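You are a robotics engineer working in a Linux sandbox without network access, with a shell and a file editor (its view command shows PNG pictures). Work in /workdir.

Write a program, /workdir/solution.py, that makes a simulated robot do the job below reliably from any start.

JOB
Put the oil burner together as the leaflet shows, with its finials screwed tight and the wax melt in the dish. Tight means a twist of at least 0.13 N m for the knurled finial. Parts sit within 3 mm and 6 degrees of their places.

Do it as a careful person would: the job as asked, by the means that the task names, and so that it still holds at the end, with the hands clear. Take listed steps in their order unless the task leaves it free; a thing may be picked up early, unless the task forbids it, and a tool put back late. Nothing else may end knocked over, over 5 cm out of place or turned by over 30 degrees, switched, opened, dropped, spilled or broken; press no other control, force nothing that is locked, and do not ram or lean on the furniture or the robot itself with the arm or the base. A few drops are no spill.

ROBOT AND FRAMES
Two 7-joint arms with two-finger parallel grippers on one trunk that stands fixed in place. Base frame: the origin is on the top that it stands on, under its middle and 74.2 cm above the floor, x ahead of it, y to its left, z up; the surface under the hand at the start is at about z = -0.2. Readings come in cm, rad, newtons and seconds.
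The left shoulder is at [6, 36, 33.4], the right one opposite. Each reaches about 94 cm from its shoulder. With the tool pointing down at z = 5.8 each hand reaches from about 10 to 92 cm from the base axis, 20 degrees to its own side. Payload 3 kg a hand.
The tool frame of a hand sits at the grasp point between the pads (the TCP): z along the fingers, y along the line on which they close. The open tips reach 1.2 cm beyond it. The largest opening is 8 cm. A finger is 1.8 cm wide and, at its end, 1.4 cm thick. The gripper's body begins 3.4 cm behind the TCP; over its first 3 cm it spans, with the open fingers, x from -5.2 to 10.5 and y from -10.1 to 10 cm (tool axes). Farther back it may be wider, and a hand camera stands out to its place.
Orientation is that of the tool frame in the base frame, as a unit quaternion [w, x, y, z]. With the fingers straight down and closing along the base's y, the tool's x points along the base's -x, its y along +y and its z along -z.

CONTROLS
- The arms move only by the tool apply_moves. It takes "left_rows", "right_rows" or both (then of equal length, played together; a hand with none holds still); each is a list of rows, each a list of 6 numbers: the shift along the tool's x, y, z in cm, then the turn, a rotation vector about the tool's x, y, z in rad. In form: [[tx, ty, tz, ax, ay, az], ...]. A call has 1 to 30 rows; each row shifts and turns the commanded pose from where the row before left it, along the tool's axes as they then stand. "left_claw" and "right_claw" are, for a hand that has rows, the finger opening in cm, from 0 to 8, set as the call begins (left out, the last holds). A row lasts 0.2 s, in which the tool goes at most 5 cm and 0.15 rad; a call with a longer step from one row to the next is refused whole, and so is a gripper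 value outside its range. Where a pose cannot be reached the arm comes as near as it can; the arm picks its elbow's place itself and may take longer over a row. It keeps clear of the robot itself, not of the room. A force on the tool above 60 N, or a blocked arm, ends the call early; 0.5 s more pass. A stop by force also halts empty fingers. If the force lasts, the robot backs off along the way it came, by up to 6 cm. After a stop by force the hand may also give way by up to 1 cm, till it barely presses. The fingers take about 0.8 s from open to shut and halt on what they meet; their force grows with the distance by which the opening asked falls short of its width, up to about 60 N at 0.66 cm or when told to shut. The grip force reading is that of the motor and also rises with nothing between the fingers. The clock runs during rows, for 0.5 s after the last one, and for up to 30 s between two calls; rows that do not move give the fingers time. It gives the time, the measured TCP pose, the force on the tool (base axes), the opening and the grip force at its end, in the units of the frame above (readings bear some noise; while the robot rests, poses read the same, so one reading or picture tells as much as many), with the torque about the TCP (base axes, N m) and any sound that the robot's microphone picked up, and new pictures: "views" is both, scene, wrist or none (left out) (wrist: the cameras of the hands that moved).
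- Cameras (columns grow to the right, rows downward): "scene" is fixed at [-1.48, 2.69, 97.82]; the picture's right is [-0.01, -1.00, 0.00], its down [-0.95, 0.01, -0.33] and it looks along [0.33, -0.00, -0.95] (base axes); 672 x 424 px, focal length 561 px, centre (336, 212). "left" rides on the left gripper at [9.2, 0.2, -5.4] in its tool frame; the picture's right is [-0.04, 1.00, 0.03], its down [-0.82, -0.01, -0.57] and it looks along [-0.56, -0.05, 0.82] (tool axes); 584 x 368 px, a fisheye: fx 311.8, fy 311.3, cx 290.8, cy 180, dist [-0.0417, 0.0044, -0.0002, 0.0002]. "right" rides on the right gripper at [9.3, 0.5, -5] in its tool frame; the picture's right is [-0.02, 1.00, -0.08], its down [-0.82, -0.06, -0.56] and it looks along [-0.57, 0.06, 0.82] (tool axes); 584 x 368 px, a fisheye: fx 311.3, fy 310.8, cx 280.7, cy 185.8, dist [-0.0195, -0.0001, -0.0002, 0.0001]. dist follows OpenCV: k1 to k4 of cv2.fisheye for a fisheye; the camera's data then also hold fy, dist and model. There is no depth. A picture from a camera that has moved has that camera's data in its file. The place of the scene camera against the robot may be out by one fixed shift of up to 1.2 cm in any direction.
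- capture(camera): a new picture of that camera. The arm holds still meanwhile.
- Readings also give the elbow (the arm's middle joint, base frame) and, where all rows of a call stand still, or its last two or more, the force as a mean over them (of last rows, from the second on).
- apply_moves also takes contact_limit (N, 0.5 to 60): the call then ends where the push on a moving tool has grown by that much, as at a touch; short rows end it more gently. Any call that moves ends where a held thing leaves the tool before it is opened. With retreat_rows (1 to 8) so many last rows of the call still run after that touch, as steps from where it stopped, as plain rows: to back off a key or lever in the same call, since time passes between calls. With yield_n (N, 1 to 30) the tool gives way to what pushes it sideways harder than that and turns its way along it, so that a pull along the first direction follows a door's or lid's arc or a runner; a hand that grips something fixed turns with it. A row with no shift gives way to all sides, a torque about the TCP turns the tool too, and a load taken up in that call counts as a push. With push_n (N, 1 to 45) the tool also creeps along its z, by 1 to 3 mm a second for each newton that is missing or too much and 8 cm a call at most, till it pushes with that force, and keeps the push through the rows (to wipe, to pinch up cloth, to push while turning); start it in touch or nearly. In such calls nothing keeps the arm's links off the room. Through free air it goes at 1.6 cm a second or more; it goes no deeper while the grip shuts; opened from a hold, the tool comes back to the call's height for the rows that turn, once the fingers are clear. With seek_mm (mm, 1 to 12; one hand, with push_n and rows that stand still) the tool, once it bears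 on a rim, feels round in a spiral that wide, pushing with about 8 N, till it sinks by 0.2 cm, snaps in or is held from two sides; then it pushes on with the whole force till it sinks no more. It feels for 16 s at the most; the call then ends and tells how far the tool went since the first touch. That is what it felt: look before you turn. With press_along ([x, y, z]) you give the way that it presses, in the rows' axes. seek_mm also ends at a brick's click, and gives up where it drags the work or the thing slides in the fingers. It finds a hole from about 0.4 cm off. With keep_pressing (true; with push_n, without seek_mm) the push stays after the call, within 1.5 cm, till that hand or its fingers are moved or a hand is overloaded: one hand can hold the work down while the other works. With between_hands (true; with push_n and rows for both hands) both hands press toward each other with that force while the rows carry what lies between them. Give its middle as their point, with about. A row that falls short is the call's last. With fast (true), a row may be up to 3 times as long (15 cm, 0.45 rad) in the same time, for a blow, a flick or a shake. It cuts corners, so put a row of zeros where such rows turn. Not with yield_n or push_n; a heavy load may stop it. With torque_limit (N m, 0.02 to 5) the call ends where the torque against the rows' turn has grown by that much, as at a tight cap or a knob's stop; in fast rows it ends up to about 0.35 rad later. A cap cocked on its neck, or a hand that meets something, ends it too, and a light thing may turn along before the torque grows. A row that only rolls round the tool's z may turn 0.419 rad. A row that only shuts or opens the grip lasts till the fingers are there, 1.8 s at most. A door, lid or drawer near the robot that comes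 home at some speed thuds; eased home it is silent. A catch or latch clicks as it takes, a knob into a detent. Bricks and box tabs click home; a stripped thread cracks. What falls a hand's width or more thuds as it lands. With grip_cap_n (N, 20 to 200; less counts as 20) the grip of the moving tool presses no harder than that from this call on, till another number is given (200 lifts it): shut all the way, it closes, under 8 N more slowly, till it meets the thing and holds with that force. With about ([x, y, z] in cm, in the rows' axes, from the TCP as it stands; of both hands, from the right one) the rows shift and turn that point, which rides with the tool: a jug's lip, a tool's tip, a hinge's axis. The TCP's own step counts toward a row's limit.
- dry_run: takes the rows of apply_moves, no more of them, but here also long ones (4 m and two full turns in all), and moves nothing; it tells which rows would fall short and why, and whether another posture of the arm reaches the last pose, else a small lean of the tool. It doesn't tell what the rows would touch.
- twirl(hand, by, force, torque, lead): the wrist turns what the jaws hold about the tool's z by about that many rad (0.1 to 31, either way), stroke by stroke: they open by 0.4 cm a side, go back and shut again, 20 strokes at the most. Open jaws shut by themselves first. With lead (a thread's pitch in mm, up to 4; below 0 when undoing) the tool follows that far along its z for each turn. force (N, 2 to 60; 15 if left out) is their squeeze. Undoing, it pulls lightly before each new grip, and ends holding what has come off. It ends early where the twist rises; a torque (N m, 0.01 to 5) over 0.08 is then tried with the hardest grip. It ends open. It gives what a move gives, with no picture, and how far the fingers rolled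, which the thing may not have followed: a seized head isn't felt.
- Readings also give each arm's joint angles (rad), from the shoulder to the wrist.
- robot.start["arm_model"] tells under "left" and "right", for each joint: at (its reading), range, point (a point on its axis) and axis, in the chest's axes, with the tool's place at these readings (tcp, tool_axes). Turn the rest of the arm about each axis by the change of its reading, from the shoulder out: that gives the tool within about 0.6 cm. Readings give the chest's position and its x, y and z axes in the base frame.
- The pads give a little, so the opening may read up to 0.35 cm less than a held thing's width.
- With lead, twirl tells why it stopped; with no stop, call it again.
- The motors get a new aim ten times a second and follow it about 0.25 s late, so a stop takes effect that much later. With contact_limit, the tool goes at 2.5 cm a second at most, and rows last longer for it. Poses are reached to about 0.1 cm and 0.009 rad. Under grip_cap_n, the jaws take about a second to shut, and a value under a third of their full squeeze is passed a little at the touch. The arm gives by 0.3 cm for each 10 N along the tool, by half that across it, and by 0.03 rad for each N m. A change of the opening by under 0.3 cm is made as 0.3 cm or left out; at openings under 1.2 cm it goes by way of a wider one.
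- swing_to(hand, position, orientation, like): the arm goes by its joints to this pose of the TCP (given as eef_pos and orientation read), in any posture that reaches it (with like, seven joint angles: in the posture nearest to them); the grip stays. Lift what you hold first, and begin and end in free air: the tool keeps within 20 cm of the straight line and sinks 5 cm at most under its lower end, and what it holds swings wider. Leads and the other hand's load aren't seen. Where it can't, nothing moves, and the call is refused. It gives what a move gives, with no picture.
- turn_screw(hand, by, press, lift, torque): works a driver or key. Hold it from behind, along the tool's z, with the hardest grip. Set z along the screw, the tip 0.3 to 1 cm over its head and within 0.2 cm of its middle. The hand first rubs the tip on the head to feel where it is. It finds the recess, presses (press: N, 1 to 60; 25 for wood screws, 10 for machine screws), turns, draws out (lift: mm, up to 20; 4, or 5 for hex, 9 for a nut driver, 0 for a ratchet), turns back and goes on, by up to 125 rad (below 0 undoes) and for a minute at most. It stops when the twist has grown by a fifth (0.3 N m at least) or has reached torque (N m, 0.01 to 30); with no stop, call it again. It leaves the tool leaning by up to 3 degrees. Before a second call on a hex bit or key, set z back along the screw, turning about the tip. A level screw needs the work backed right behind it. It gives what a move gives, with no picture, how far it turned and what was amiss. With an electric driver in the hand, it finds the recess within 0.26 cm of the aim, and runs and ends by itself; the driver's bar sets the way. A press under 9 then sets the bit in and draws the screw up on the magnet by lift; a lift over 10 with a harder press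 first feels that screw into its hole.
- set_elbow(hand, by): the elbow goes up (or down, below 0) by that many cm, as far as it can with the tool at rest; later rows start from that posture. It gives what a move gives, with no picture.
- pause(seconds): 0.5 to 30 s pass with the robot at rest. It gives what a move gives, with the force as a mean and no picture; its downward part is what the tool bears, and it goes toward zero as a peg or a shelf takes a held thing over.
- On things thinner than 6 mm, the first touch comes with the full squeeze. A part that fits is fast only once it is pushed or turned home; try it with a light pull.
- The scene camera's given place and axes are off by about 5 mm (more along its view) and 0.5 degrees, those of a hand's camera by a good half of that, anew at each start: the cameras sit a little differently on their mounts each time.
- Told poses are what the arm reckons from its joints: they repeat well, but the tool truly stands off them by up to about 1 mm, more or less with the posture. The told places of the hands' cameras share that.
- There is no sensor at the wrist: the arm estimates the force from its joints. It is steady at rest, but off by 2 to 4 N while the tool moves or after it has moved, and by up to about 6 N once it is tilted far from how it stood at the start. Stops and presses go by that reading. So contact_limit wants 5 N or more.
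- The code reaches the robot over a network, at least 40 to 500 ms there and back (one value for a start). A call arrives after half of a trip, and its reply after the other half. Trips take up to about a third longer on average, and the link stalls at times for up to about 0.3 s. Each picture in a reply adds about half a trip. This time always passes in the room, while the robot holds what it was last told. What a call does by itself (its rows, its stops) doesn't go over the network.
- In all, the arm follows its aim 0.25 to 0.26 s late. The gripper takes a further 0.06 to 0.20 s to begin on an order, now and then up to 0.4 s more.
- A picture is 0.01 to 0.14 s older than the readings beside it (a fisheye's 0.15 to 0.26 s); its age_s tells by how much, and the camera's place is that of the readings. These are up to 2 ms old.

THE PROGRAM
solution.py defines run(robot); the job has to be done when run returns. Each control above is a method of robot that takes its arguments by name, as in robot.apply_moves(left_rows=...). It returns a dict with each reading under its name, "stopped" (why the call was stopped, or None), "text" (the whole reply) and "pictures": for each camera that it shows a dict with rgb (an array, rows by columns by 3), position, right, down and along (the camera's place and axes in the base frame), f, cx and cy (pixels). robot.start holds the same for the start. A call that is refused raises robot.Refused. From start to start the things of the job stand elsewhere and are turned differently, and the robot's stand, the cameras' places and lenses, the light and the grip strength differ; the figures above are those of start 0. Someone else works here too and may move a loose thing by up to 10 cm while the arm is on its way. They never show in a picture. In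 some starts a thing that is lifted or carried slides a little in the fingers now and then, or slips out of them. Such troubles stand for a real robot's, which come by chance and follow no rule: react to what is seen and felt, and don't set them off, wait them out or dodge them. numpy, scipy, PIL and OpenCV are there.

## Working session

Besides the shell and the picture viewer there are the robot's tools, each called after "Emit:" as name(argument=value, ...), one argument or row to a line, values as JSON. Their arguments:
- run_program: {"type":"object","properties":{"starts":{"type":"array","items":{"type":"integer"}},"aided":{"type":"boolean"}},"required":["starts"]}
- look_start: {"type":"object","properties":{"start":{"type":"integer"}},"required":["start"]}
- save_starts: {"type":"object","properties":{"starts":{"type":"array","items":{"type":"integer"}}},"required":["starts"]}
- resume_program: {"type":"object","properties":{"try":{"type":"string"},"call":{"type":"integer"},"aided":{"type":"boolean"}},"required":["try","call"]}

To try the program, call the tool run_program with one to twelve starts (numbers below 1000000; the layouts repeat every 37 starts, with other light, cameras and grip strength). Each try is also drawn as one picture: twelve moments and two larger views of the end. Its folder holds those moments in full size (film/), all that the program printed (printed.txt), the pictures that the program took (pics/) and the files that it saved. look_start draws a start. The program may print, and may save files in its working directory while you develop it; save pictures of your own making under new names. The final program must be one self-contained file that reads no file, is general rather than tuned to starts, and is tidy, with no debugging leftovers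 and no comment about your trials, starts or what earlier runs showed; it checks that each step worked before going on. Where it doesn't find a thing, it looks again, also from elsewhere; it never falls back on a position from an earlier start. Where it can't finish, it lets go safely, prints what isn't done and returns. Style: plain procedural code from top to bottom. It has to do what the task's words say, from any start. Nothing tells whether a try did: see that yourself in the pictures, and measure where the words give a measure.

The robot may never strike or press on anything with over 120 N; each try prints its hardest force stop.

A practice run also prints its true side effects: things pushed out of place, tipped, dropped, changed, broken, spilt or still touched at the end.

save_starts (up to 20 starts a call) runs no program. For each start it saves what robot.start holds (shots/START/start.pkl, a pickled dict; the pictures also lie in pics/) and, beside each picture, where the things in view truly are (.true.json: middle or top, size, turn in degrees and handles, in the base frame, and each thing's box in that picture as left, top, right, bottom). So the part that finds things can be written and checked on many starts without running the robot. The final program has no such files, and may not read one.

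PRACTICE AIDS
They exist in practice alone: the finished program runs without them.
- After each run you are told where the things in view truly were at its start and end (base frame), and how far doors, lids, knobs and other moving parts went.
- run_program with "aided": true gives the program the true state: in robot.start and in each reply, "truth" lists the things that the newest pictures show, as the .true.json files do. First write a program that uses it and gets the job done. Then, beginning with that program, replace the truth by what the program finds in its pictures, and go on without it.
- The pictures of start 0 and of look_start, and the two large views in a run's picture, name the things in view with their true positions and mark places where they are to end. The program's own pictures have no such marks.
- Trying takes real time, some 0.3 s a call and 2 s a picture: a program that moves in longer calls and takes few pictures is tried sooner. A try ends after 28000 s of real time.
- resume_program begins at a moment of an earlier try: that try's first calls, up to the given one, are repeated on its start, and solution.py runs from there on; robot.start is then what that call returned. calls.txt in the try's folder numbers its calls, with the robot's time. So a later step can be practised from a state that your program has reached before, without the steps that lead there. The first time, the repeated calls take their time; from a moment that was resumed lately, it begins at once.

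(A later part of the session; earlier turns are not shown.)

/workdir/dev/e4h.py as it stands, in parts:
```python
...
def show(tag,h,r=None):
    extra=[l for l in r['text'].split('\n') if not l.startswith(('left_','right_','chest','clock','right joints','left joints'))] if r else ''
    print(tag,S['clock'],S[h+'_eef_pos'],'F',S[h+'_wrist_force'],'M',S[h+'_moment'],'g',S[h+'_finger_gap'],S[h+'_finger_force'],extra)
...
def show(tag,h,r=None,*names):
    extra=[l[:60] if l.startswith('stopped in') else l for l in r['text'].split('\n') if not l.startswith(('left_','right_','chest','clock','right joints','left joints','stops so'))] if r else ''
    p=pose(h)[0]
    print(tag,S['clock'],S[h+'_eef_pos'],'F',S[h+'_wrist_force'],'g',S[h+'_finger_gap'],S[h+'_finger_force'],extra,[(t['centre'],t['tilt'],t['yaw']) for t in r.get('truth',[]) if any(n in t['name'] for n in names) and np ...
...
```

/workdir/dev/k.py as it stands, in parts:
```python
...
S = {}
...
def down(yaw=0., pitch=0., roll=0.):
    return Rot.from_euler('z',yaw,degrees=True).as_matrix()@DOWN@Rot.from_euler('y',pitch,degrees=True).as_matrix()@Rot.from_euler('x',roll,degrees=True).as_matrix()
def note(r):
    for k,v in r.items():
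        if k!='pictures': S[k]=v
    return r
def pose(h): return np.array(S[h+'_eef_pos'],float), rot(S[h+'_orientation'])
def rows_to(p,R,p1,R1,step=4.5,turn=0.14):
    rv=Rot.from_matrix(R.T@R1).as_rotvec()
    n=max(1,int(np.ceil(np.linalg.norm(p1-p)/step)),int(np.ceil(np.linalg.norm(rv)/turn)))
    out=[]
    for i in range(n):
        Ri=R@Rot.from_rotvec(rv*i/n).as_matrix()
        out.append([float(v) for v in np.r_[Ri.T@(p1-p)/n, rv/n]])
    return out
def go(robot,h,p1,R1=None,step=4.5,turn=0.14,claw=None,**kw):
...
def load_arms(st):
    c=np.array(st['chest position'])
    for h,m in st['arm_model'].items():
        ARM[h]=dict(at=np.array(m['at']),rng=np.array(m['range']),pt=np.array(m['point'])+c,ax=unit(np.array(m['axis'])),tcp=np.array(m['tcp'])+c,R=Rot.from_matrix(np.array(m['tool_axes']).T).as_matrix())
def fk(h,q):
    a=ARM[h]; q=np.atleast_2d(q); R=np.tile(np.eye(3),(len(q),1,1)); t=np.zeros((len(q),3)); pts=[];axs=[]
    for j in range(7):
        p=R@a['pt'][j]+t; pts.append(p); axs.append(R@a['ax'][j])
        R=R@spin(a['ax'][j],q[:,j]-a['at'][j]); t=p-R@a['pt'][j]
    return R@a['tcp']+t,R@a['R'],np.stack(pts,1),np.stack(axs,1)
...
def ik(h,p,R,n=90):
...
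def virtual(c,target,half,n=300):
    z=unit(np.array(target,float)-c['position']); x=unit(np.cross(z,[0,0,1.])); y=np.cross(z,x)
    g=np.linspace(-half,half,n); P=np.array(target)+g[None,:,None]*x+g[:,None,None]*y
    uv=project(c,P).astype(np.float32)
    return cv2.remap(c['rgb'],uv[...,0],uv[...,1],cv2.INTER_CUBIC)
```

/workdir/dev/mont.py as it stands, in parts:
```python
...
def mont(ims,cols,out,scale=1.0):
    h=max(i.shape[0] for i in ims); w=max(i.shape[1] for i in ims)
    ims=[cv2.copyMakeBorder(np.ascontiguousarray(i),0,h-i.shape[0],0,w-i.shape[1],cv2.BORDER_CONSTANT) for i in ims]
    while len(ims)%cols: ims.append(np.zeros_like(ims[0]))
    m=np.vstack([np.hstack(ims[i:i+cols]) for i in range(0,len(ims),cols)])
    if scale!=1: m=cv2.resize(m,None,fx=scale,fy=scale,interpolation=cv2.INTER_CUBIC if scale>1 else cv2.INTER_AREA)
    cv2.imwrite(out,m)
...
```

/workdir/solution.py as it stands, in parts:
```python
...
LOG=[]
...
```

Emit:
resume_program(
  try="007_start0",
  call=162,
  aided=true,
)

```text
start 0: the program ran to its end; ended at 361 s after 113 calls; force stops 1, the hardest at 69 N; side effects: ob cup is still touched; ob light was dropped, not set down; picture: runs/008_start0/film.png
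truly, at the start (base frame, cm): candle cup middle [25.7, -12.8, 1.5], turned -102.0 degrees; pink tea light middle [12.2, -11.7, 0.6], turned 45.0 degrees; glass wind shield middle [40.2, 13.8, 3.3], turned 165.0 degrees; brass dish ring middle [36.6, 24.3, 1.8], turned 89.0 degrees; wooden column middle [24.7, 17.7, 4.2], turned -57.0 degrees; wooden column middle [24.5, 23.3, 4.2], turned 152.0 degrees; wooden column middle [25.5, 26.8, 4.2], turned -128.0 degrees; ceramic dish middle [40.9, -31.4, 0.8], turned -69.0 degrees; lavender wax melt middle [27.0, -22.8, 1.5], turned -121.0 degrees; knurled finial middle [47.2, -14.4, 1.2], turned -7.0 degrees; knurled finial middle [40.8, -7.5, 1.7], turned -60.0 degrees; knurled finial middle [9.0, -21.7, 0.8], turned 62.0 degrees; oil burner leaflet middle [60.3, 9.4, 13.0], turned -88.0 degrees; clothes peg middle [86.8, -24.9, 11.3], turned 140.0 degrees; clothes peg jaw middle [87.5, -24.3, 11.3], turned to -0.0 degrees (shut 0.0, open 21.0); laundry detergent middle [61.0, -42.7, 14.1], turned 69.0 degrees
truly, at the end (base frame, cm): candle cup middle [32.9, -2.1, 20.5], turned -25.0 degrees; pink tea light middle [22.4, -3.3, 2.0], turned 20.0 degrees; glass wind shield middle [29.2, 4.9, 4.8], turned 164.0 degrees; brass dish ring middle [28.7, 4.1, 9.5], turned 153.0 degrees; wooden column middle [33.7, 5.1, 5.7], turned -57.0 degrees; wooden column middle [27.1, 0.9, 5.7], turned 154.0 degrees; wooden column middle [26.7, 8.7, 5.7], turned -125.0 degrees; ceramic dish middle [29.2, 5.0, 10.0], turned -26.0 degrees; lavender wax melt middle [29.2, 5.0, 11.0], turned -57.0 degrees; knurled finial middle [47.2, -14.3, 1.2], turned -7.0 degrees; knurled finial middle [33.7, 5.1, 11.2], turned -113.0 degrees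; knurled finial middle [9.0, -21.7, 0.8], turned 62.0 degrees; marble burner base middle [29.2, 4.9, 5.7], turned -87.0 degrees; green work board middle [32.5, 5.1, 0.9], turned -87.0 degrees; oil burner leaflet middle [60.3, 9.4, 13.0], turned -88.0 degrees; wrapped toilet roll middle [28.6, -42.3, 4.8], turned -170.0 degrees
truly, parts that move: clothes peg jaw turns from 0 (shut) to 21 (open) degrees: -0 at the start, -0 to -0 on the way, -0 at the end
 4.2, 9.5], 0, 153.0), ([29.2, 5.0, 5.7], 0, -87.0)]
grip 260.2 [40.78, -7.45, 2.13] F [0.3, -0.2, 0.7] g 1.85 22.1 [] []
finial set 273.5 [33.7, 5.24, 11.65] F [-0.6, 1.0, 1.6] g 1.85 21.8 ['stopped in row 9 (right hand): the force on the tool changed'] [([33.7, 5.1, 11.2], 0, -25.0)]
clock: 273.5
left_eef_pos: [32.71, 11.88, 25.41]
left_orientation: [0.352, 0.613, 0.613, -0.352]
left_wrist_force: [0.1, -0.4, 2.3]
left_moment: [0.16, 0.1, 0.05]
left_finger_gap: 8.01
left_finger_force: 0.0
left_joint angles: [0.532, -0.539, -0.103, 2.974, 1.48, 0.859, -2.293]
left_elbow: [-1.51, 41.4, 64.71]
right_eef_pos: [33.7, 5.24, 11.65]
right_orientation: [0.001, 0.726, -0.688, 0.0]
right_wrist_force: [-0.6, 1.0, 1.6]
right_moment: [-0.07, -0.22, -0.03]
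right_finger_gap: 1.85
right_finger_force: 21.8
right_joint angles: [0.874, 0.236, 0.099, 2.41, -0.045, 0.497, -0.614]
right_elbow: [15.19, -23.7, 62.19]
right joints allow a turn about the tool's z of: [3.316, -3.665]
chest position: [0.01, 0.01, 33.42]
chest axes: [[1.0, 0.0, 0.0], [0.0, 1.0, 0.0], [0.0, 0.0, 1.0]]
stopped in row 9 (right hand): the force on the tool changed by as much as was asked; the commanded pose now lies on the row's line, as far along as the tool got
twirl 288.4 [33.72, 5.13, 11.66] F [0.2, -0.5, -0.3] g 3.02 0.1 ['fingers rolled: 1.466', 'strokes: 2', 'stopped: the twist at the wrist rose to the torque asked for'] [([33.7, 5.1, 11.2], 0, -113.0)]
[0.006, -0.392, 0.92, 0.002] [0.05, 0.05, 0.02]
grip 299.7 [40.92, -31.41, 2.15] F [0.5, 0.6, 0.4] g 5.49 23.1 [] []
dish set 310.9 [29.25, 5.0, 11.42] F [0.1, 0.2, 0.8] g 5.49 22.9 ['stopped in row 12 (right hand): the force on the tool change'] [([28.7, 4.1, 9.5], 0, 153.0), ([29.2, 5.0, 10.1], 0, -26.0)]
open 311.9 [29.25, 5.0, 11.42] F [0.2, 0.5, 1.2] g 6.29 0.0 [] [([28.7, 4.1, 9.5], 0, 153.0), ([29.2, 5.0, 10.0], 0, -26.0)]
done 314.1 [29.18, 5.0, 18.04] F [0.2, 0.6, -0.3] g 6.29 0.1 ['taken'] [([28.7, 4.1, 9.5], 0, 153.0), ([29.2, 5.0, 10.0], 0, -26.0), ([29.2, 4.9, 5.7], 0, -87.0)]
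grip 327.1 [27.03, -22.76, 3.04] F [-1.1, 0.4, 0.5] g 2.7 22.7 [] []
melt set 340.3 [29.21, 4.97, 13.13] F [0.3, 0.0, 0.4] g 2.7 22.5 [] [([29.2, 4.9, 11.7], 0, -58.0)]
open 341.8 [29.21, 4.97, 13.13] F [0.2, 0.1, 0.5] g 3.51 0.1 [] [([29.2, 5.0, 11.0], 0, -57.0)]
done 344.0 [29.29, 4.97, 17.97] F [0.1, 0.8, -0.7] g 3.51 0.0 ['taken'] [([29.2, 5.0, 11.0], 0, -57.0), ([29.2, 4.9, 5.7], 0, -87.0)]
grip 353.8 [25.7, -12.76, 2.66] F [0.2, 0.4, -0.2] g 4.13 20.9 [] []
```

```bash
cd /workdir; d=$(ls -d runs/* | tail -1); echo $d; grep -v -e ^left -e ^chest -e ^right_ $d/printed.txt | head -18 | cut -c1-430; tail -1 $d/calls.txt
```

```text
runs/008_start0
['stopped', 'text', 'clock', 'chest position', 'chest axes', 'taken', 'truth', 'pictures', 'arm_model']
grip 226.5 [37.5, 24.34, 2.27] F [1.8, 5.6, -1.4] g 7.23 22.1 [] []
ring set 240.8 [29.21, 5.0, 10.02] F [-0.1, 0.4, 0.0] g 7.23 21.8 ['stopped in row 16 (right hand): the force on the tool change'] [([28.8, 4.2, 9.5], 0, 153.0)]
ring push 242.6 [29.22, 5.0, 10.0] F [-2.1, -2.6, 10.0] g 7.23 21.9 [] [([28.8, 4.2, 9.5], 0, 153.0)]
open 244.0 [29.23, 4.99, 9.99] F [0.6, -0.2, -0.5] g 8.01 0.1 [] [([28.8, 4.2, 9.5], 0, 153.0)]
done 246.2 [29.31, 5.09, 18.01] F [0.4, 0.8, -0.7] g 8.01 0.0 ['taken'] [([28.8, 4.2, 9.5], 0, 153.0), ([29.2, 5.0, 5.7], 0, -87.0)]
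grip 260.2 [40.78, -7.45, 2.13] F [0.3, -0.2, 0.7] g 1.85 22.1 [] []
finial set 273.5 [33.7, 5.24, 11.65] F [-0.6, 1.0, 1.6] g 1.85 21.8 ['stopped in row 9 (right hand): the force on the tool changed'] [([33.7, 5.1, 11.2], 0, -25.0)]
clock: 273.5
right joints allow a turn about the tool's z of: [3.316, -3.665]
stopped in row 9 (right hand): the force on the tool changed by as much as was asked; the commanded pose now lies on the row's line, as far along as the tool got
twirl 288.4 [33.72, 5.13, 11.66] F [0.2, -0.5, -0.3] g 3.02 0.1 ['fingers rolled: 1.466', 'strokes: 2', 'stopped: the twist at the wrist rose to the torque asked for'] [([33.7, 5.1, 11.2], 0, -113.0)]
[0.006, -0.392, 0.92, 0.002] [0.05, 0.05, 0.02]
grip 299.7 [40.92, -31.41, 2.15] F [0.5, 0.6, 0.4] g 5.49 23.1 [] []
dish set 310.9 [29.25, 5.0, 11.42] F [0.1, 0.2, 0.8] g 5.49 22.9 ['stopped in row 12 (right hand): the force on the tool change'] [([28.7, 4.1, 9.5], 0, 153.0), ([29.2, 5.0, 10.1], 0, -26.0)]
open 311.9 [29.25, 5.0, 11.42] F [0.2, 0.5, 1.2] g 6.29 0.0 [] [([28.7, 4.1, 9.5], 0, 153.0), ([29.2, 5.0, 10.0], 0, -26.0)]
done 314.1 [29.18, 5.0, 18.04] F [0.2, 0.6, -0.3] g 6.29 0.1 ['taken'] [([28.7, 4.1, 9.5], 0, 153.0), ([29.2, 5.0, 10.0], 0, -26.0), ([29.2, 4.9, 5.7], 0, -87.0)]
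grip 327.1 [27.03, -22.76, 3.04] F [-1.1, 0.4, 0.5] g 2.7 22.7 [] []
275 360.7 s capture
```

```bash
cd /workdir; sed -n 1,400p runs/008_start0/calls.txt | awk 'NF>4' | head; cd dev; python3 - <<'E'
from fit0 import *
L=pickle.load(open('../runs/008_start0/log.pkl','rb'))
L7=pickle.load(open('../runs/007_start0/log.pkl','rb'))
ims=[]
for c in L:
    if 'side' in c['tag'] or 'under' in c['tag']:
        n=c['tag'].split()[0]; t=[t for t in c['truth'] if n in t['name'] and t['centre'][2]>15][0]; print(c['tag'],t['centre'],c['position'])
        ims.append(virtual(c,t['centre'],3.5,350)[:,:,::-1])
for c in L:
    if c['tag'] in('finial done','dish done','melt done'): ims.append(virtual(c,[30.5,5,10],5,350)[:,:,::-1])
    if c['tag'] in('finial over','ring over'): ims.append(c['rgb'][::-1,::-1,::-1][:350,150:500])
mont([np.clip(i*1.4,0,255).astype(np.uint8) for i in ims],5,'../v/a.png')
E
```

```text
finial side [33.0, -3.1, 20.6] [33.06 21.15 20.22]
dish side [33.0, -3.3, 19.6] [32.99 21.82 21.58]
melt side [33.0, -2.8, 19.6] [33.   21.8  21.58]
cup side [33.0, -3.1, 19.9] [33.   21.8  21.58]
cup under [32.9, -2.1, 20.5] [33.   21.8  21.58]
```

View /workdir/v/a.png

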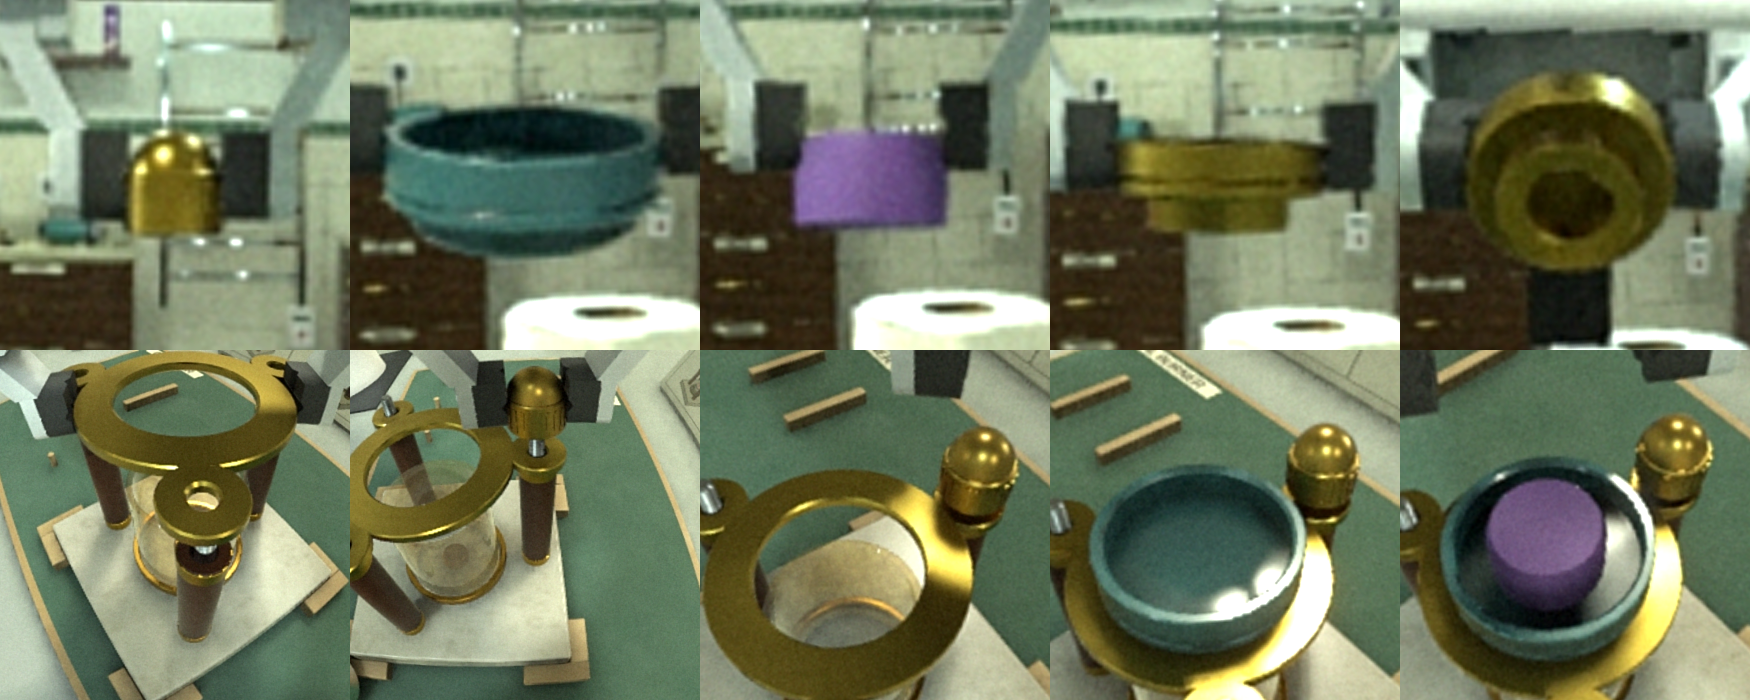

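```bash
cd /workdir
grep -n -B3 -A1 twirl runs/008_start0/calls.txt
cat > dev/e7.py <<'E'
def run(robot):
    r=note(robot.start); load_arms(r); print(r['text'][-400:])
    h='right'
    for i in range(8):
        r=note(robot.apply_moves(right_rows=[[0,0,0,0,0,-0.1]]*4)); show('back '+str(S['right_moment']),h,r,'finial')
    for i in range(8):
        r=note(robot.apply_moves(right_rows=[[0,0,0,0,0,0.2]]*4,push_n=4)); show('fwd '+str(S['right_moment']),h,r,'finial')
    for by in (6.28,6.28,12):
        r=note(robot.twirl(hand=h,by=by,lead=1.25,force=15,torque=0.2)); show('twirl',h,r,'finial')
E
cat dev/k.py dev/e4h.py dev/e7.py > solution.py
```

```text
211-211 270.9 s apply_moves
212-212 270.9 s capture
213-213 273.5 s apply_moves
214:214 288.4 s twirl
215-215 289.4 s apply_moves
```

Emit:
resume_program(
  try="008_start0",
  call=213,
  aided=true,
)

```text
start 0: the program ran to its end; ended at 303 s after 19 calls; force stops 1, the hardest at 87 N; side effects: ob ring is still touched; ob light was dropped, not set down; picture: runs/009_start0/film.png
truly, at the start (base frame, cm): candle cup middle [25.7, -12.8, 1.5], turned -102.0 degrees; pink tea light middle [12.2, -11.7, 0.6], turned 45.0 degrees; glass wind shield middle [40.2, 13.8, 3.3], turned 165.0 degrees; brass dish ring middle [36.6, 24.3, 1.8], turned 89.0 degrees; wooden column middle [24.7, 17.7, 4.2], turned -57.0 degrees; wooden column middle [24.5, 23.3, 4.2], turned 152.0 degrees; wooden column middle [25.5, 26.8, 4.2], turned -128.0 degrees; ceramic dish middle [40.9, -31.4, 0.8], turned -69.0 degrees; lavender wax melt middle [27.0, -22.8, 1.5], turned -121.0 degrees; knurled finial middle [47.2, -14.4, 1.2], turned -7.0 degrees; knurled finial middle [40.8, -7.5, 1.7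], turned -60.0 degrees; knurled finial middle [9.0, -21.7, 0.8], turned 62.0 degrees; oil burner leaflet middle [60.3, 9.4, 13.0], turned -88.0 degrees; clothes peg middle [86.8, -24.9, 11.3], turned 140.0 degrees; clothes peg jaw middle [87.5, -24.3, 11.3], turned to -0.0 degrees (shut 0.0, open 21.0); laundry detergent middle [61.0, -42.7, 14.1], turned 69.0 degrees
truly, at the end (base frame, cm): candle cup middle [26.7, -12.5, 1.5], turned -101.0 degrees; pink tea light middle [23.3, -3.0, 2.0], turned 21.0 degrees; glass wind shield middle [29.8, 5.4, 4.8], turned 162.0 degrees; brass dish ring middle [29.4, 4.6, 9.5], turned 154.0 degrees; wooden column middle [34.4, 5.7, 5.7], turned -53.0 degrees; wooden column middle [27.9, 1.4, 5.7], turned 154.0 degrees; wooden column middle [27.3, 9.2, 5.8], turned -127.0 degrees; ceramic dish middle [40.9, -31.4, 0.8], turned -69.0 degrees; lavender wax melt middle [28.2, -22.5, 1.5], turned -120.0 degrees; knurled finial middle [48.7, -14.0, 0.7], turned -79.0 degrees; knurled finial middle [29.3, 4.2, 3.2], turned -155.0 degrees; knurled finial middle [9.0, -21.7, 0.8], turned 62.0 degrees; green work board middle [33.3, 5.6, 0.9], turned -86.0 degrees; marble burner base middle [29.9, 5.5, 5.7], turned -86.0 degrees; oil burner leaflet middle [60.3, 9.4, 13.0], turned -88.0 degrees; starch box middle [22.2, 49.9, 6.3], turned 123.0 degrees
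truly, parts that move: clothes peg jaw turns from 0 (shut) to 21 (open) degrees: -0 at the start, -0 to -0 on the way, -0 at the end
[] [([33.7, 5.2, 11.2], 0, -22.0)]
back [1.36, 3.47, -2.34] 276.2 [34.48, 4.89, 11.69] F [18.5, -9.7, 1.1] g 1.82 20.4 [] [([34.2, 5.1, 11.3], 3, -22.0)]
back [-0.05, 0.13, -0.06] 277.7 [35.34, 4.73, 11.56] F [1.0, -0.7, -2.6] g 1.95 20.8 ['stopped in row 4 (left hand): the force on the tool passed i'] [([34.8, 5.0, 11.3], 0, -26.0)]
back [-0.78, 3.06, -1.58] 279.6 [35.88, 4.79, 11.51] F [18.2, 7.5, -9.5] g 1.82 21.1 [] [([34.9, 4.9, 11.3], 0, -25.0)]
back [-0.16, -0.21, 0.11] 282.0 [37.37, 5.56, 11.59] F [0.2, 1.3, -0.4] g 0.0 20.6 ['stopped in row 4 (right hand): the held thing left the tool;'] [([35.2, 5.2, 11.2], 0, -36.0)]
back [-3.15, 2.41, -1.74] 283.4 [37.94, 5.55, 11.45] F [19.5, 20.0, -10.2] g 0.0 21.0 [] [([35.2, 5.2, 11.2], 0, -36.0)]
back [-5.97, 3.18, -2.86] 284.8 [39.3, 7.13, 11.55] F [28.1, 38.1, -19.6] g 0.0 20.3 [] []
back [-0.28, -0.22, -0.26] 286.2 [37.98, 6.06, 11.01] F [-2.5, 2.0, -4.4] g 0.0 20.4 ['the right wrist leant on something, up to 10 N'] [([35.2, 5.2, 11.2], 0, -36.0)]
fwd [0.5, 0.01, 0.02] 287.6 [37.23, 4.97, 11.14] F [-0.9, -5.4, -2.2] g 0.0 20.7 [] [([34.6, 5.4, 11.2], 0, -49.0)]
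fwd [-0.07, -0.08, 0.0] 289.0 [37.07, 5.49, 10.22] F [0.2, 0.3, -0.1] g 0.0 21.2 [] [([34.6, 5.4, 11.2], 0, -49.0)]
fwd [-0.06, 0.03, -0.04] 290.4 [37.14, 5.4, 9.64] F [2.7, -1.8, 0.6] g 0.0 20.6 [] [([34.4, 5.7, 11.2], 0, -49.0)]
fwd [0.0, 0.13, -0.13] 291.7 [36.94, 5.46, 9.43] F [2.4, -0.4, 1.8] g 0.0 20.6 [] [([34.4, 5.7, 11.3], 1, 7.0)]
fwd [0.06, 0.11, -0.08] 293.1 [36.89, 5.48, 9.25] F [2.6, -1.4, 0.4] g 0.0 21.1 [] [([34.4, 5.7, 11.2], 0, 67.0)]
fwd [-0.01, -0.18, 0.03] 294.5 [36.74, 5.56, 8.74] F [-0.4, 0.0, -0.2] g 0.0 20.8 [] [([34.4, 5.7, 11.2], 0, 67.0)]
fwd [0.01, 0.1, 0.09] 295.9 [36.79, 5.25, 8.1] F [3.7, -7.2, 2.1] g 0.0 20.3 [] [([34.4, 5.7, 11.2], 0, 67.0)]
fwd [-0.07, 0.05, -0.15] 297.1 [36.75, 5.49, 8.21] F [4.6, -1.4, 1.4] g 0.0 21.3 ["right hand out of reach, approached as far as the arm can: row 3 (row 3: the arm would meet the robot's body; short by 0.0 cm and 0.035 rad)"] []
twirl 299.2 [36.76, 5.48, 8.21] F [1.3, -0.1, -0.4] g 0.0 21.0 ['fingers rolled: 0.0', 'strokes: 0', 'stopped: the jaws are shut, and hold nothing'] []
twirl 301.3 [36.76, 5.48, 8.21] F [1.1, -0.1, -0.4] g 0.0 20.3 ['fingers rolled: 0.0', 'strokes: 0', 'stopped: the jaws are shut, and hold nothing'] []
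twirl 303.3 [36.76, 5.48, 8.21] F [1.1, 0.0, -0.3] g 0.0 21.1 ['fingers rolled: 0.0', 'strokes: 0', 'stopped: the jaws are shut, and hold nothing'] []
```

```bash
cd /workdir; d=$(ls -d runs/* | tail -1); echo $d; head -16 $d/printed.txt | cut -c1-300
```

```text
runs/009_start0
, 0.099, 2.41, -0.045, 0.497, -0.614]
right_elbow: [15.19, -23.69, 62.21]
right joints allow a turn about the tool's z of: [3.316, -3.665]
chest position: [0.01, 0.01, 33.42]
chest axes: [[1.0, 0.0, 0.0], [0.0, 1.0, 0.0], [0.0, 0.0, 1.0]]
stopped in row 9 (right hand): the force on the tool changed by as much as was asked; the commanded pose now lies on the row's line, as far along as the tool got
back [0.28, 0.47, -0.61] 274.9 [33.67, 5.23, 11.67] F [0.2, -0.7, 0.3] g 1.92 26.2 [] [([33.7, 5.2, 11.2], 0, -22.0)]
back [1.36, 3.47, -2.34] 276.2 [34.48, 4.89, 11.69] F [18.5, -9.7, 1.1] g 1.82 20.4 [] [([34.2, 5.1, 11.3], 3, -22.0)]
back [-0.05, 0.13, -0.06] 277.7 [35.34, 4.73, 11.56] F [1.0, -0.7, -2.6] g 1.95 20.8 ['stopped in row 4 (left hand): the force on the tool passed i'] [([34.8, 5.0, 11.3], 0, -26.0)]
back [-0.78, 3.06, -1.58] 279.6 [35.88, 4.79, 11.51] F [18.2, 7.5, -9.5] g 1.82 21.1 [] [([34.9, 4.9, 11.3], 0, -25.0)]
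back [-0.16, -0.21, 0.11] 282.0 [37.37, 5.56, 11.59] F [0.2, 1.3, -0.4] g 0.0 20.6 ['stopped in row 4 (right hand): the held thing left the tool;'] [([35.2, 5.2, 11.2], 0, -36.0)]
back [-3.15, 2.41, -1.74] 283.4 [37.94, 5.55, 11.45] F [19.5, 20.0, -10.2] g 0.0 21.0 [] [([35.2, 5.2, 11.2], 0, -36.0)]
back [-5.97, 3.18, -2.86] 284.8 [39.3, 7.13, 11.55] F [28.1, 38.1, -19.6] g 0.0 20.3 [] []
back [-0.28, -0.22, -0.26] 286.2 [37.98, 6.06, 11.01] F [-2.5, 2.0, -4.4] g 0.0 20.4 ['the right wrist leant on something, up to 10 N'] [([35.2, 5.2, 11.2], 0, -36.0)]
fwd [0.5, 0.01, 0.02] 287.6 [37.23, 4.97, 11.14] F [-0.9, -5.4, -2.2] g 0.0 20.7 [] [([34.6, 5.4, 11.2], 0, -49.0)]
fwd [-0.07, -0.08, 0.0] 289.0 [37.07, 5.49, 10.22] F [0.2, 0.3, -0.1] g 0.0 21.2 [] [([34.6, 5.4, 11.2], 0, -49.0)]
```

```bash
cd /workdir; cat > dev/e7.py <<'E'
def run(robot):
    r=note(robot.start); load_arms(r)
    go(robot,'left',[38,35,35])
    h='right'
    for i in range(3):
        r=note(robot.apply_moves(right_rows=[[0,0,0,0,0,-0.2]]*4)); show('back '+str(S['right_moment']),h,r,'finial')
    for i in range(4):
        r=note(robot.apply_moves(right_rows=[[0,0,0,0,0,0.3]]*4,push_n=4)); show('fwd '+str(S['right_moment']),h,r,'finial')
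    for by in (6.28,6.28,12,6,3):
        r=note(robot.twirl(hand=h,by=by,lead=1.25,force=15,torque=0.2)); show('twirl',h,r,'finial')
    for t in (.3,.4,.6,.9,1.3):
        r=note(robot.twirl(hand=h,by=3,lead=1.25,force=15,torque=t)); show('twirl %s'%t,h,r,'finial')
E
cat dev/k.py dev/e4h.py dev/e7.py > solution.py
```

```text
(no output)
```

Emit:
resume_program(
  try="008_start0",
  call=213,
  aided=true,
)

```text
start 0: the program ran to its end; ended at 547 s after 18 calls; force stops 0; side effects: the hand isn't clear of ob column0; ob light was dropped, not set down; picture: runs/010_start0/film.png
truly, at the start (base frame, cm): candle cup middle [25.7, -12.8, 1.5], turned -102.0 degrees; pink tea light middle [12.2, -11.7, 0.6], turned 45.0 degrees; glass wind shield middle [40.2, 13.8, 3.3], turned 165.0 degrees; brass dish ring middle [36.6, 24.3, 1.8], turned 89.0 degrees; wooden column middle [24.7, 17.7, 4.2], turned -57.0 degrees; wooden column middle [24.5, 23.3, 4.2], turned 152.0 degrees; wooden column middle [25.5, 26.8, 4.2], turned -128.0 degrees; ceramic dish middle [40.9, -31.4, 0.8], turned -69.0 degrees; lavender wax melt middle [27.0, -22.8, 1.5], turned -121.0 degrees; knurled finial middle [47.2, -14.4, 1.2], turned -7.0 degrees; knurled finial middle [40.8, -7.5, 1.7], turned -60.0 degrees; knurled finial middle [9.0, -21.7, 0.8], turned 62.0 degrees; oil burner leaflet middle [60.3, 9.4, 13.0], turned -88.0 degrees; clothes peg middle [86.8, -24.9, 11.3], turned 140.0 degrees; clothes peg jaw middle [87.5, -24.3, 11.3], turned to -0.0 degrees (shut 0.0, open 21.0); laundry detergent middle [61.0, -42.7, 14.1], turned 69.0 degrees
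truly, at the end (base frame, cm): candle cup middle [25.7, -12.9, 1.5], turned -102.0 degrees; pink tea light middle [22.5, -3.3, 2.0], turned 20.0 degrees; glass wind shield middle [29.2, 4.9, 4.8], turned 164.0 degrees; brass dish ring middle [28.7, 4.1, 9.5], turned 152.0 degrees; wooden column middle [33.7, 5.1, 5.7], turned -58.0 degrees; wooden column middle [27.1, 0.9, 5.7], turned 153.0 degrees; wooden column middle [26.8, 8.7, 5.7], turned -125.0 degrees; ceramic dish middle [40.9, -31.4, 0.8], turned -69.0 degrees; lavender wax melt middle [27.0, -23.0, 1.5], turned -121.0 degrees; knurled finial middle [47.2, -14.3, 1.1], turned -8.0 degrees; knurled finial middle [33.7, 5.1, 10.7], turned -120.0 degrees; knurled finial middle [9.0, -21.7, 0.8], turned 62.0 degrees; marble burner base middle [29.2, 4.9, 5.7], turned -88.0 degrees; green work board middle [32.5, 5.1, 0.9], turned -87.0 degrees; oil burner leaflet middle [60.3, 9.4, 13.0], turned -88.0 degrees; starch box middle [22.2, 49.9, 6.3], turned 123.0 degrees
truly, parts that move: clothes peg jaw turns from 0 (shut) to 21 (open) degrees: -0 at the start, -0 to -0 on the way, -0 at the end
back [0.15, 0.03, -0.32] 277.1 [33.6, 5.26, 11.68] F [-4.1, 0.4, 0.6] g 1.82 20.2 [] [([33.7, 5.2, 11.2], 0, -22.0)]
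back [-0.04, 0.19, -0.1] 279.0 [33.64, 5.2, 11.64] F [-1.1, -2.4, 1.8] g 1.82 21.7 [] [([33.7, 5.2, 11.2], 0, -22.0)]
back [0.27, 0.17, -0.34] 280.9 [33.74, 5.24, 11.65] F [1.1, -1.3, 0.3] g 1.85 23.8 [] [([33.7, 5.2, 11.2], 0, -22.0)]
fwd [0.06, 0.13, -0.18] 282.3 [33.76, 5.19, 11.62] F [2.6, -4.0, 2.5] g 1.85 22.9 [] [([33.7, 5.2, 11.2], 0, -90.0)]
fwd [0.07, 0.1, -0.13] 283.8 [33.72, 5.13, 11.62] F [-1.3, -7.2, 4.6] g 1.85 23.7 [] [([33.7, 5.2, 11.2], 0, -158.0)]
fwd [0.17, -0.15, -0.21] 285.2 [33.63, 5.18, 11.58] F [-4.1, -4.4, 3.2] g 1.82 23.0 [] [([33.7, 5.2, 11.2], 0, 133.0)]
fwd [0.05, -0.08, -0.02] 286.6 [33.66, 5.27, 11.57] F [-0.7, -2.0, 3.4] g 1.82 22.5 [] [([33.7, 5.2, 11.2], 0, 65.0)]
twirl 315.0 [33.69, 5.13, 11.47] F [0.3, 0.5, -0.2] g 2.91 0.1 ['fingers rolled: 6.283', 'strokes: 3'] [([33.7, 5.2, 11.1], 0, 67.0)]
twirl 343.3 [33.62, 5.11, 11.36] F [0.0, 0.9, 0.3] g 2.91 0.1 ['fingers rolled: 6.283', 'strokes: 3'] [([33.7, 5.1, 11.0], 0, 68.0)]
twirl 394.1 [33.71, 5.07, 11.21] F [0.7, 0.1, -0.6] g 2.91 0.0 ['fingers rolled: 12.008', 'strokes: 5'] [([33.7, 5.1, 10.8], 0, 100.0)]
twirl 420.3 [33.73, 5.13, 11.12] F [0.5, 0.4, 0.0] g 2.94 0.0 ['fingers rolled: 3.421', 'strokes: 3', 'stopped: the twist at the wrist rose to the torque asked for'] [([33.7, 5.1, 10.7], 0, -94.0)]
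twirl 432.7 [33.74, 5.15, 11.09] F [0.4, 0.2, 0.2] g 2.91 0.2 ['fingers rolled: 0.035', 'strokes: 2', 'stopped: the twist at the wrist rose to the torque asked for'] [([33.7, 5.1, 10.7], 0, -98.0)]
twirl 0.3 445.1 [33.76, 5.15, 11.07] F [0.4, 0.8, 0.4] g 2.91 0.0 ['fingers rolled: 0.035', 'strokes: 2', 'stopped: the twist at the wrist rose to the torque asked for'] [([33.7, 5.1, 10.7], 0, -109.0)]
twirl 0.4 480.7 [33.76, 5.16, 11.09] F [-0.2, 0.6, -0.1] g 2.91 0.1 ['fingers rolled: 1.972', 'strokes: 5', 'stopped: the twist at the wrist rose to the torque asked for'] [([33.7, 5.1, 10.7], 0, -116.0)]
twirl 0.6 499.0 [33.65, 5.17, 11.15] F [-0.3, 1.2, 0.0] g 2.96 0.1 ['fingers rolled: 3.002', 'strokes: 2'] [([33.7, 5.1, 10.7], 0, -118.0)]
twirl 0.9 522.9 [33.74, 5.18, 11.16] F [-0.2, 0.6, 0.3] g 2.94 0.0 ['fingers rolled: 3.002', 'strokes: 3'] [([33.7, 5.2, 10.7], 0, -119.0)]
twirl 1.3 546.9 [33.67, 5.05, 11.19] F [0.3, 1.2, 0.4] g 2.91 0.2 ['fingers rolled: 3.002', 'strokes: 3'] [([33.7, 5.1, 10.7], 0, -120.0)]
```

```bash
cd /workdir; d=$(ls -d runs/* | tail -1); echo $d; head -9 $d/printed.txt | cut -c1-300
```

```text
runs/010_start0
back [0.15, 0.03, -0.32] 277.1 [33.6, 5.26, 11.68] F [-4.1, 0.4, 0.6] g 1.82 20.2 [] [([33.7, 5.2, 11.2], 0, -22.0)]
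back [-0.04, 0.19, -0.1] 279.0 [33.64, 5.2, 11.64] F [-1.1, -2.4, 1.8] g 1.82 21.7 [] [([33.7, 5.2, 11.2], 0, -22.0)]
back [0.27, 0.17, -0.34] 280.9 [33.74, 5.24, 11.65] F [1.1, -1.3, 0.3] g 1.85 23.8 [] [([33.7, 5.2, 11.2], 0, -22.0)]
fwd [0.06, 0.13, -0.18] 282.3 [33.76, 5.19, 11.62] F [2.6, -4.0, 2.5] g 1.85 22.9 [] [([33.7, 5.2, 11.2], 0, -90.0)]
fwd [0.07, 0.1, -0.13] 283.8 [33.72, 5.13, 11.62] F [-1.3, -7.2, 4.6] g 1.85 23.7 [] [([33.7, 5.2, 11.2], 0, -158.0)]
fwd [0.17, -0.15, -0.21] 285.2 [33.63, 5.18, 11.58] F [-4.1, -4.4, 3.2] g 1.82 23.0 [] [([33.7, 5.2, 11.2], 0, 133.0)]
fwd [0.05, -0.08, -0.02] 286.6 [33.66, 5.27, 11.57] F [-0.7, -2.0, 3.4] g 1.82 22.5 [] [([33.7, 5.2, 11.2], 0, 65.0)]
twirl 315.0 [33.69, 5.13, 11.47] F [0.3, 0.5, -0.2] g 2.91 0.1 ['fingers rolled: 6.283', 'strokes: 3'] [([33.7, 5.2, 11.1], 0, 67.0)]
twirl 343.3 [33.62, 5.11, 11.36] F [0.0, 0.9, 0.3] g 2.91 0.1 ['fingers rolled: 6.283', 'strokes: 3'] [([33.7, 5.1, 11.0], 0, 68.0)]
```

```bash
cd /workdir
cat > dev/e8.py <<'E'
Z=np.array([0,0,1.]); LOG=[]
def snap(robot,h,tag):
    r=robot.capture(camera=h); c=dict(r['pictures'][h]); c.update(tag=tag,hand=h,truth=r.get('truth'))
    if h!='scene': c.update(p=pose(h)[0],R=pose(h)[1],gap=S[h+'_finger_gap'],q=S[h+'_joint angles'])
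    LOG.append(c); return r
def posture(h,p,R):
    q=ik(h,np.array(p,float),R,180); q=q[(q[:,5]>.1)&(np.abs(q[:,2])<1)]
    return q[np.argmin(2*q[:,2]**2+.5*q[:,4]**2)]
def path_rows(h,p1,R1):
    p,R=pose(h); q0=np.array(S[h+'_joint angles']); q1=posture(h,p1,R1); t=np.linspace(0,1,201)
    P,Rs,_,_=fk(h,q0+np.outer(t,q1-q0)); P=P+np.outer(1-t,p-P[0])+np.outer(t,p1-P[-1]); Rs[0]=R; Rs[-1]=R1
    d=np.r_[0,np.cumsum(np.maximum(np.linalg.norm(np.diff(P,axis=0),axis=1)/4.5,Rot.from_matrix(Rs[:-1].transpose(0,2,1)@Rs[1:]).magnitude()/.125))]
    idx=np.minimum(np.searchsorted(d,np.linspace(0,d[-1],int(np.ceil(d[-1]))+1)),200); rows=[]
    for a,b in zip(idx[:-1],idx[1:]): rows+=rows_to(P[a],Rs[a],P[b],Rs[b],4.95,.149)
    return rows,q1
def both(robot,goals):
    R={h:path_rows(h,np.array(p,float),R) for h,(p,R) in goals.items()}; n=max(len(r[0]) for r in R.values())
    for i in range(0,n,30): r=note(robot.apply_moves(**{h+'_rows':(r[0]+[[0]*6]*n)[:n][i:i+30] for h,r in R.items()}))
    for h in R: OUT.append((h,R[h][1].round(2),S[h+'_joint angles'],(pose(h)[0]-goals[h][0]).round(2),n,S['clock'],r['stopped'],'reach' in r['text']))
    time.sleep(.2)
OUT=[]
def run(robot):
  try:
    r=note(robot.start); load_arms(r)
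    both(robot,{h:(np.r_[pose(h)[0][:2],38],pose(h)[1]) for h in ('left','right')})
    base=None
    for x,y in ((47,-14),(47,-38),(27,-38),(27,-14)):
        both(robot,{'right':([x,y,34],down(0,25)),'left':([x,y+50,34],down(0,25))})
        for h in ('right','left'):
            for t in snap(robot,h,'survey')['truth']:
                if 'burner base' in t['name']: base=np.array(t['centre'])
    both(robot,{'left':([25,62,50],down(45,0))})
    for yaw,pitch in ((0,25),(60,-15),(120,20),(180,0)):
        R=down(yaw,pitch); both(robot,{'right':(base-R@(np.array([9.1,0,-5])+np.array([-0.5,0,0.866])*19),R)}); snap(robot,'right','base')
  finally:
    pickle.dump(LOG,open('log.pkl','wb')); pickle.dump(OUT,open('out.pkl','wb'))
E
cat dev/k.py dev/e8.py > solution.py
```

```text
(no output)
```

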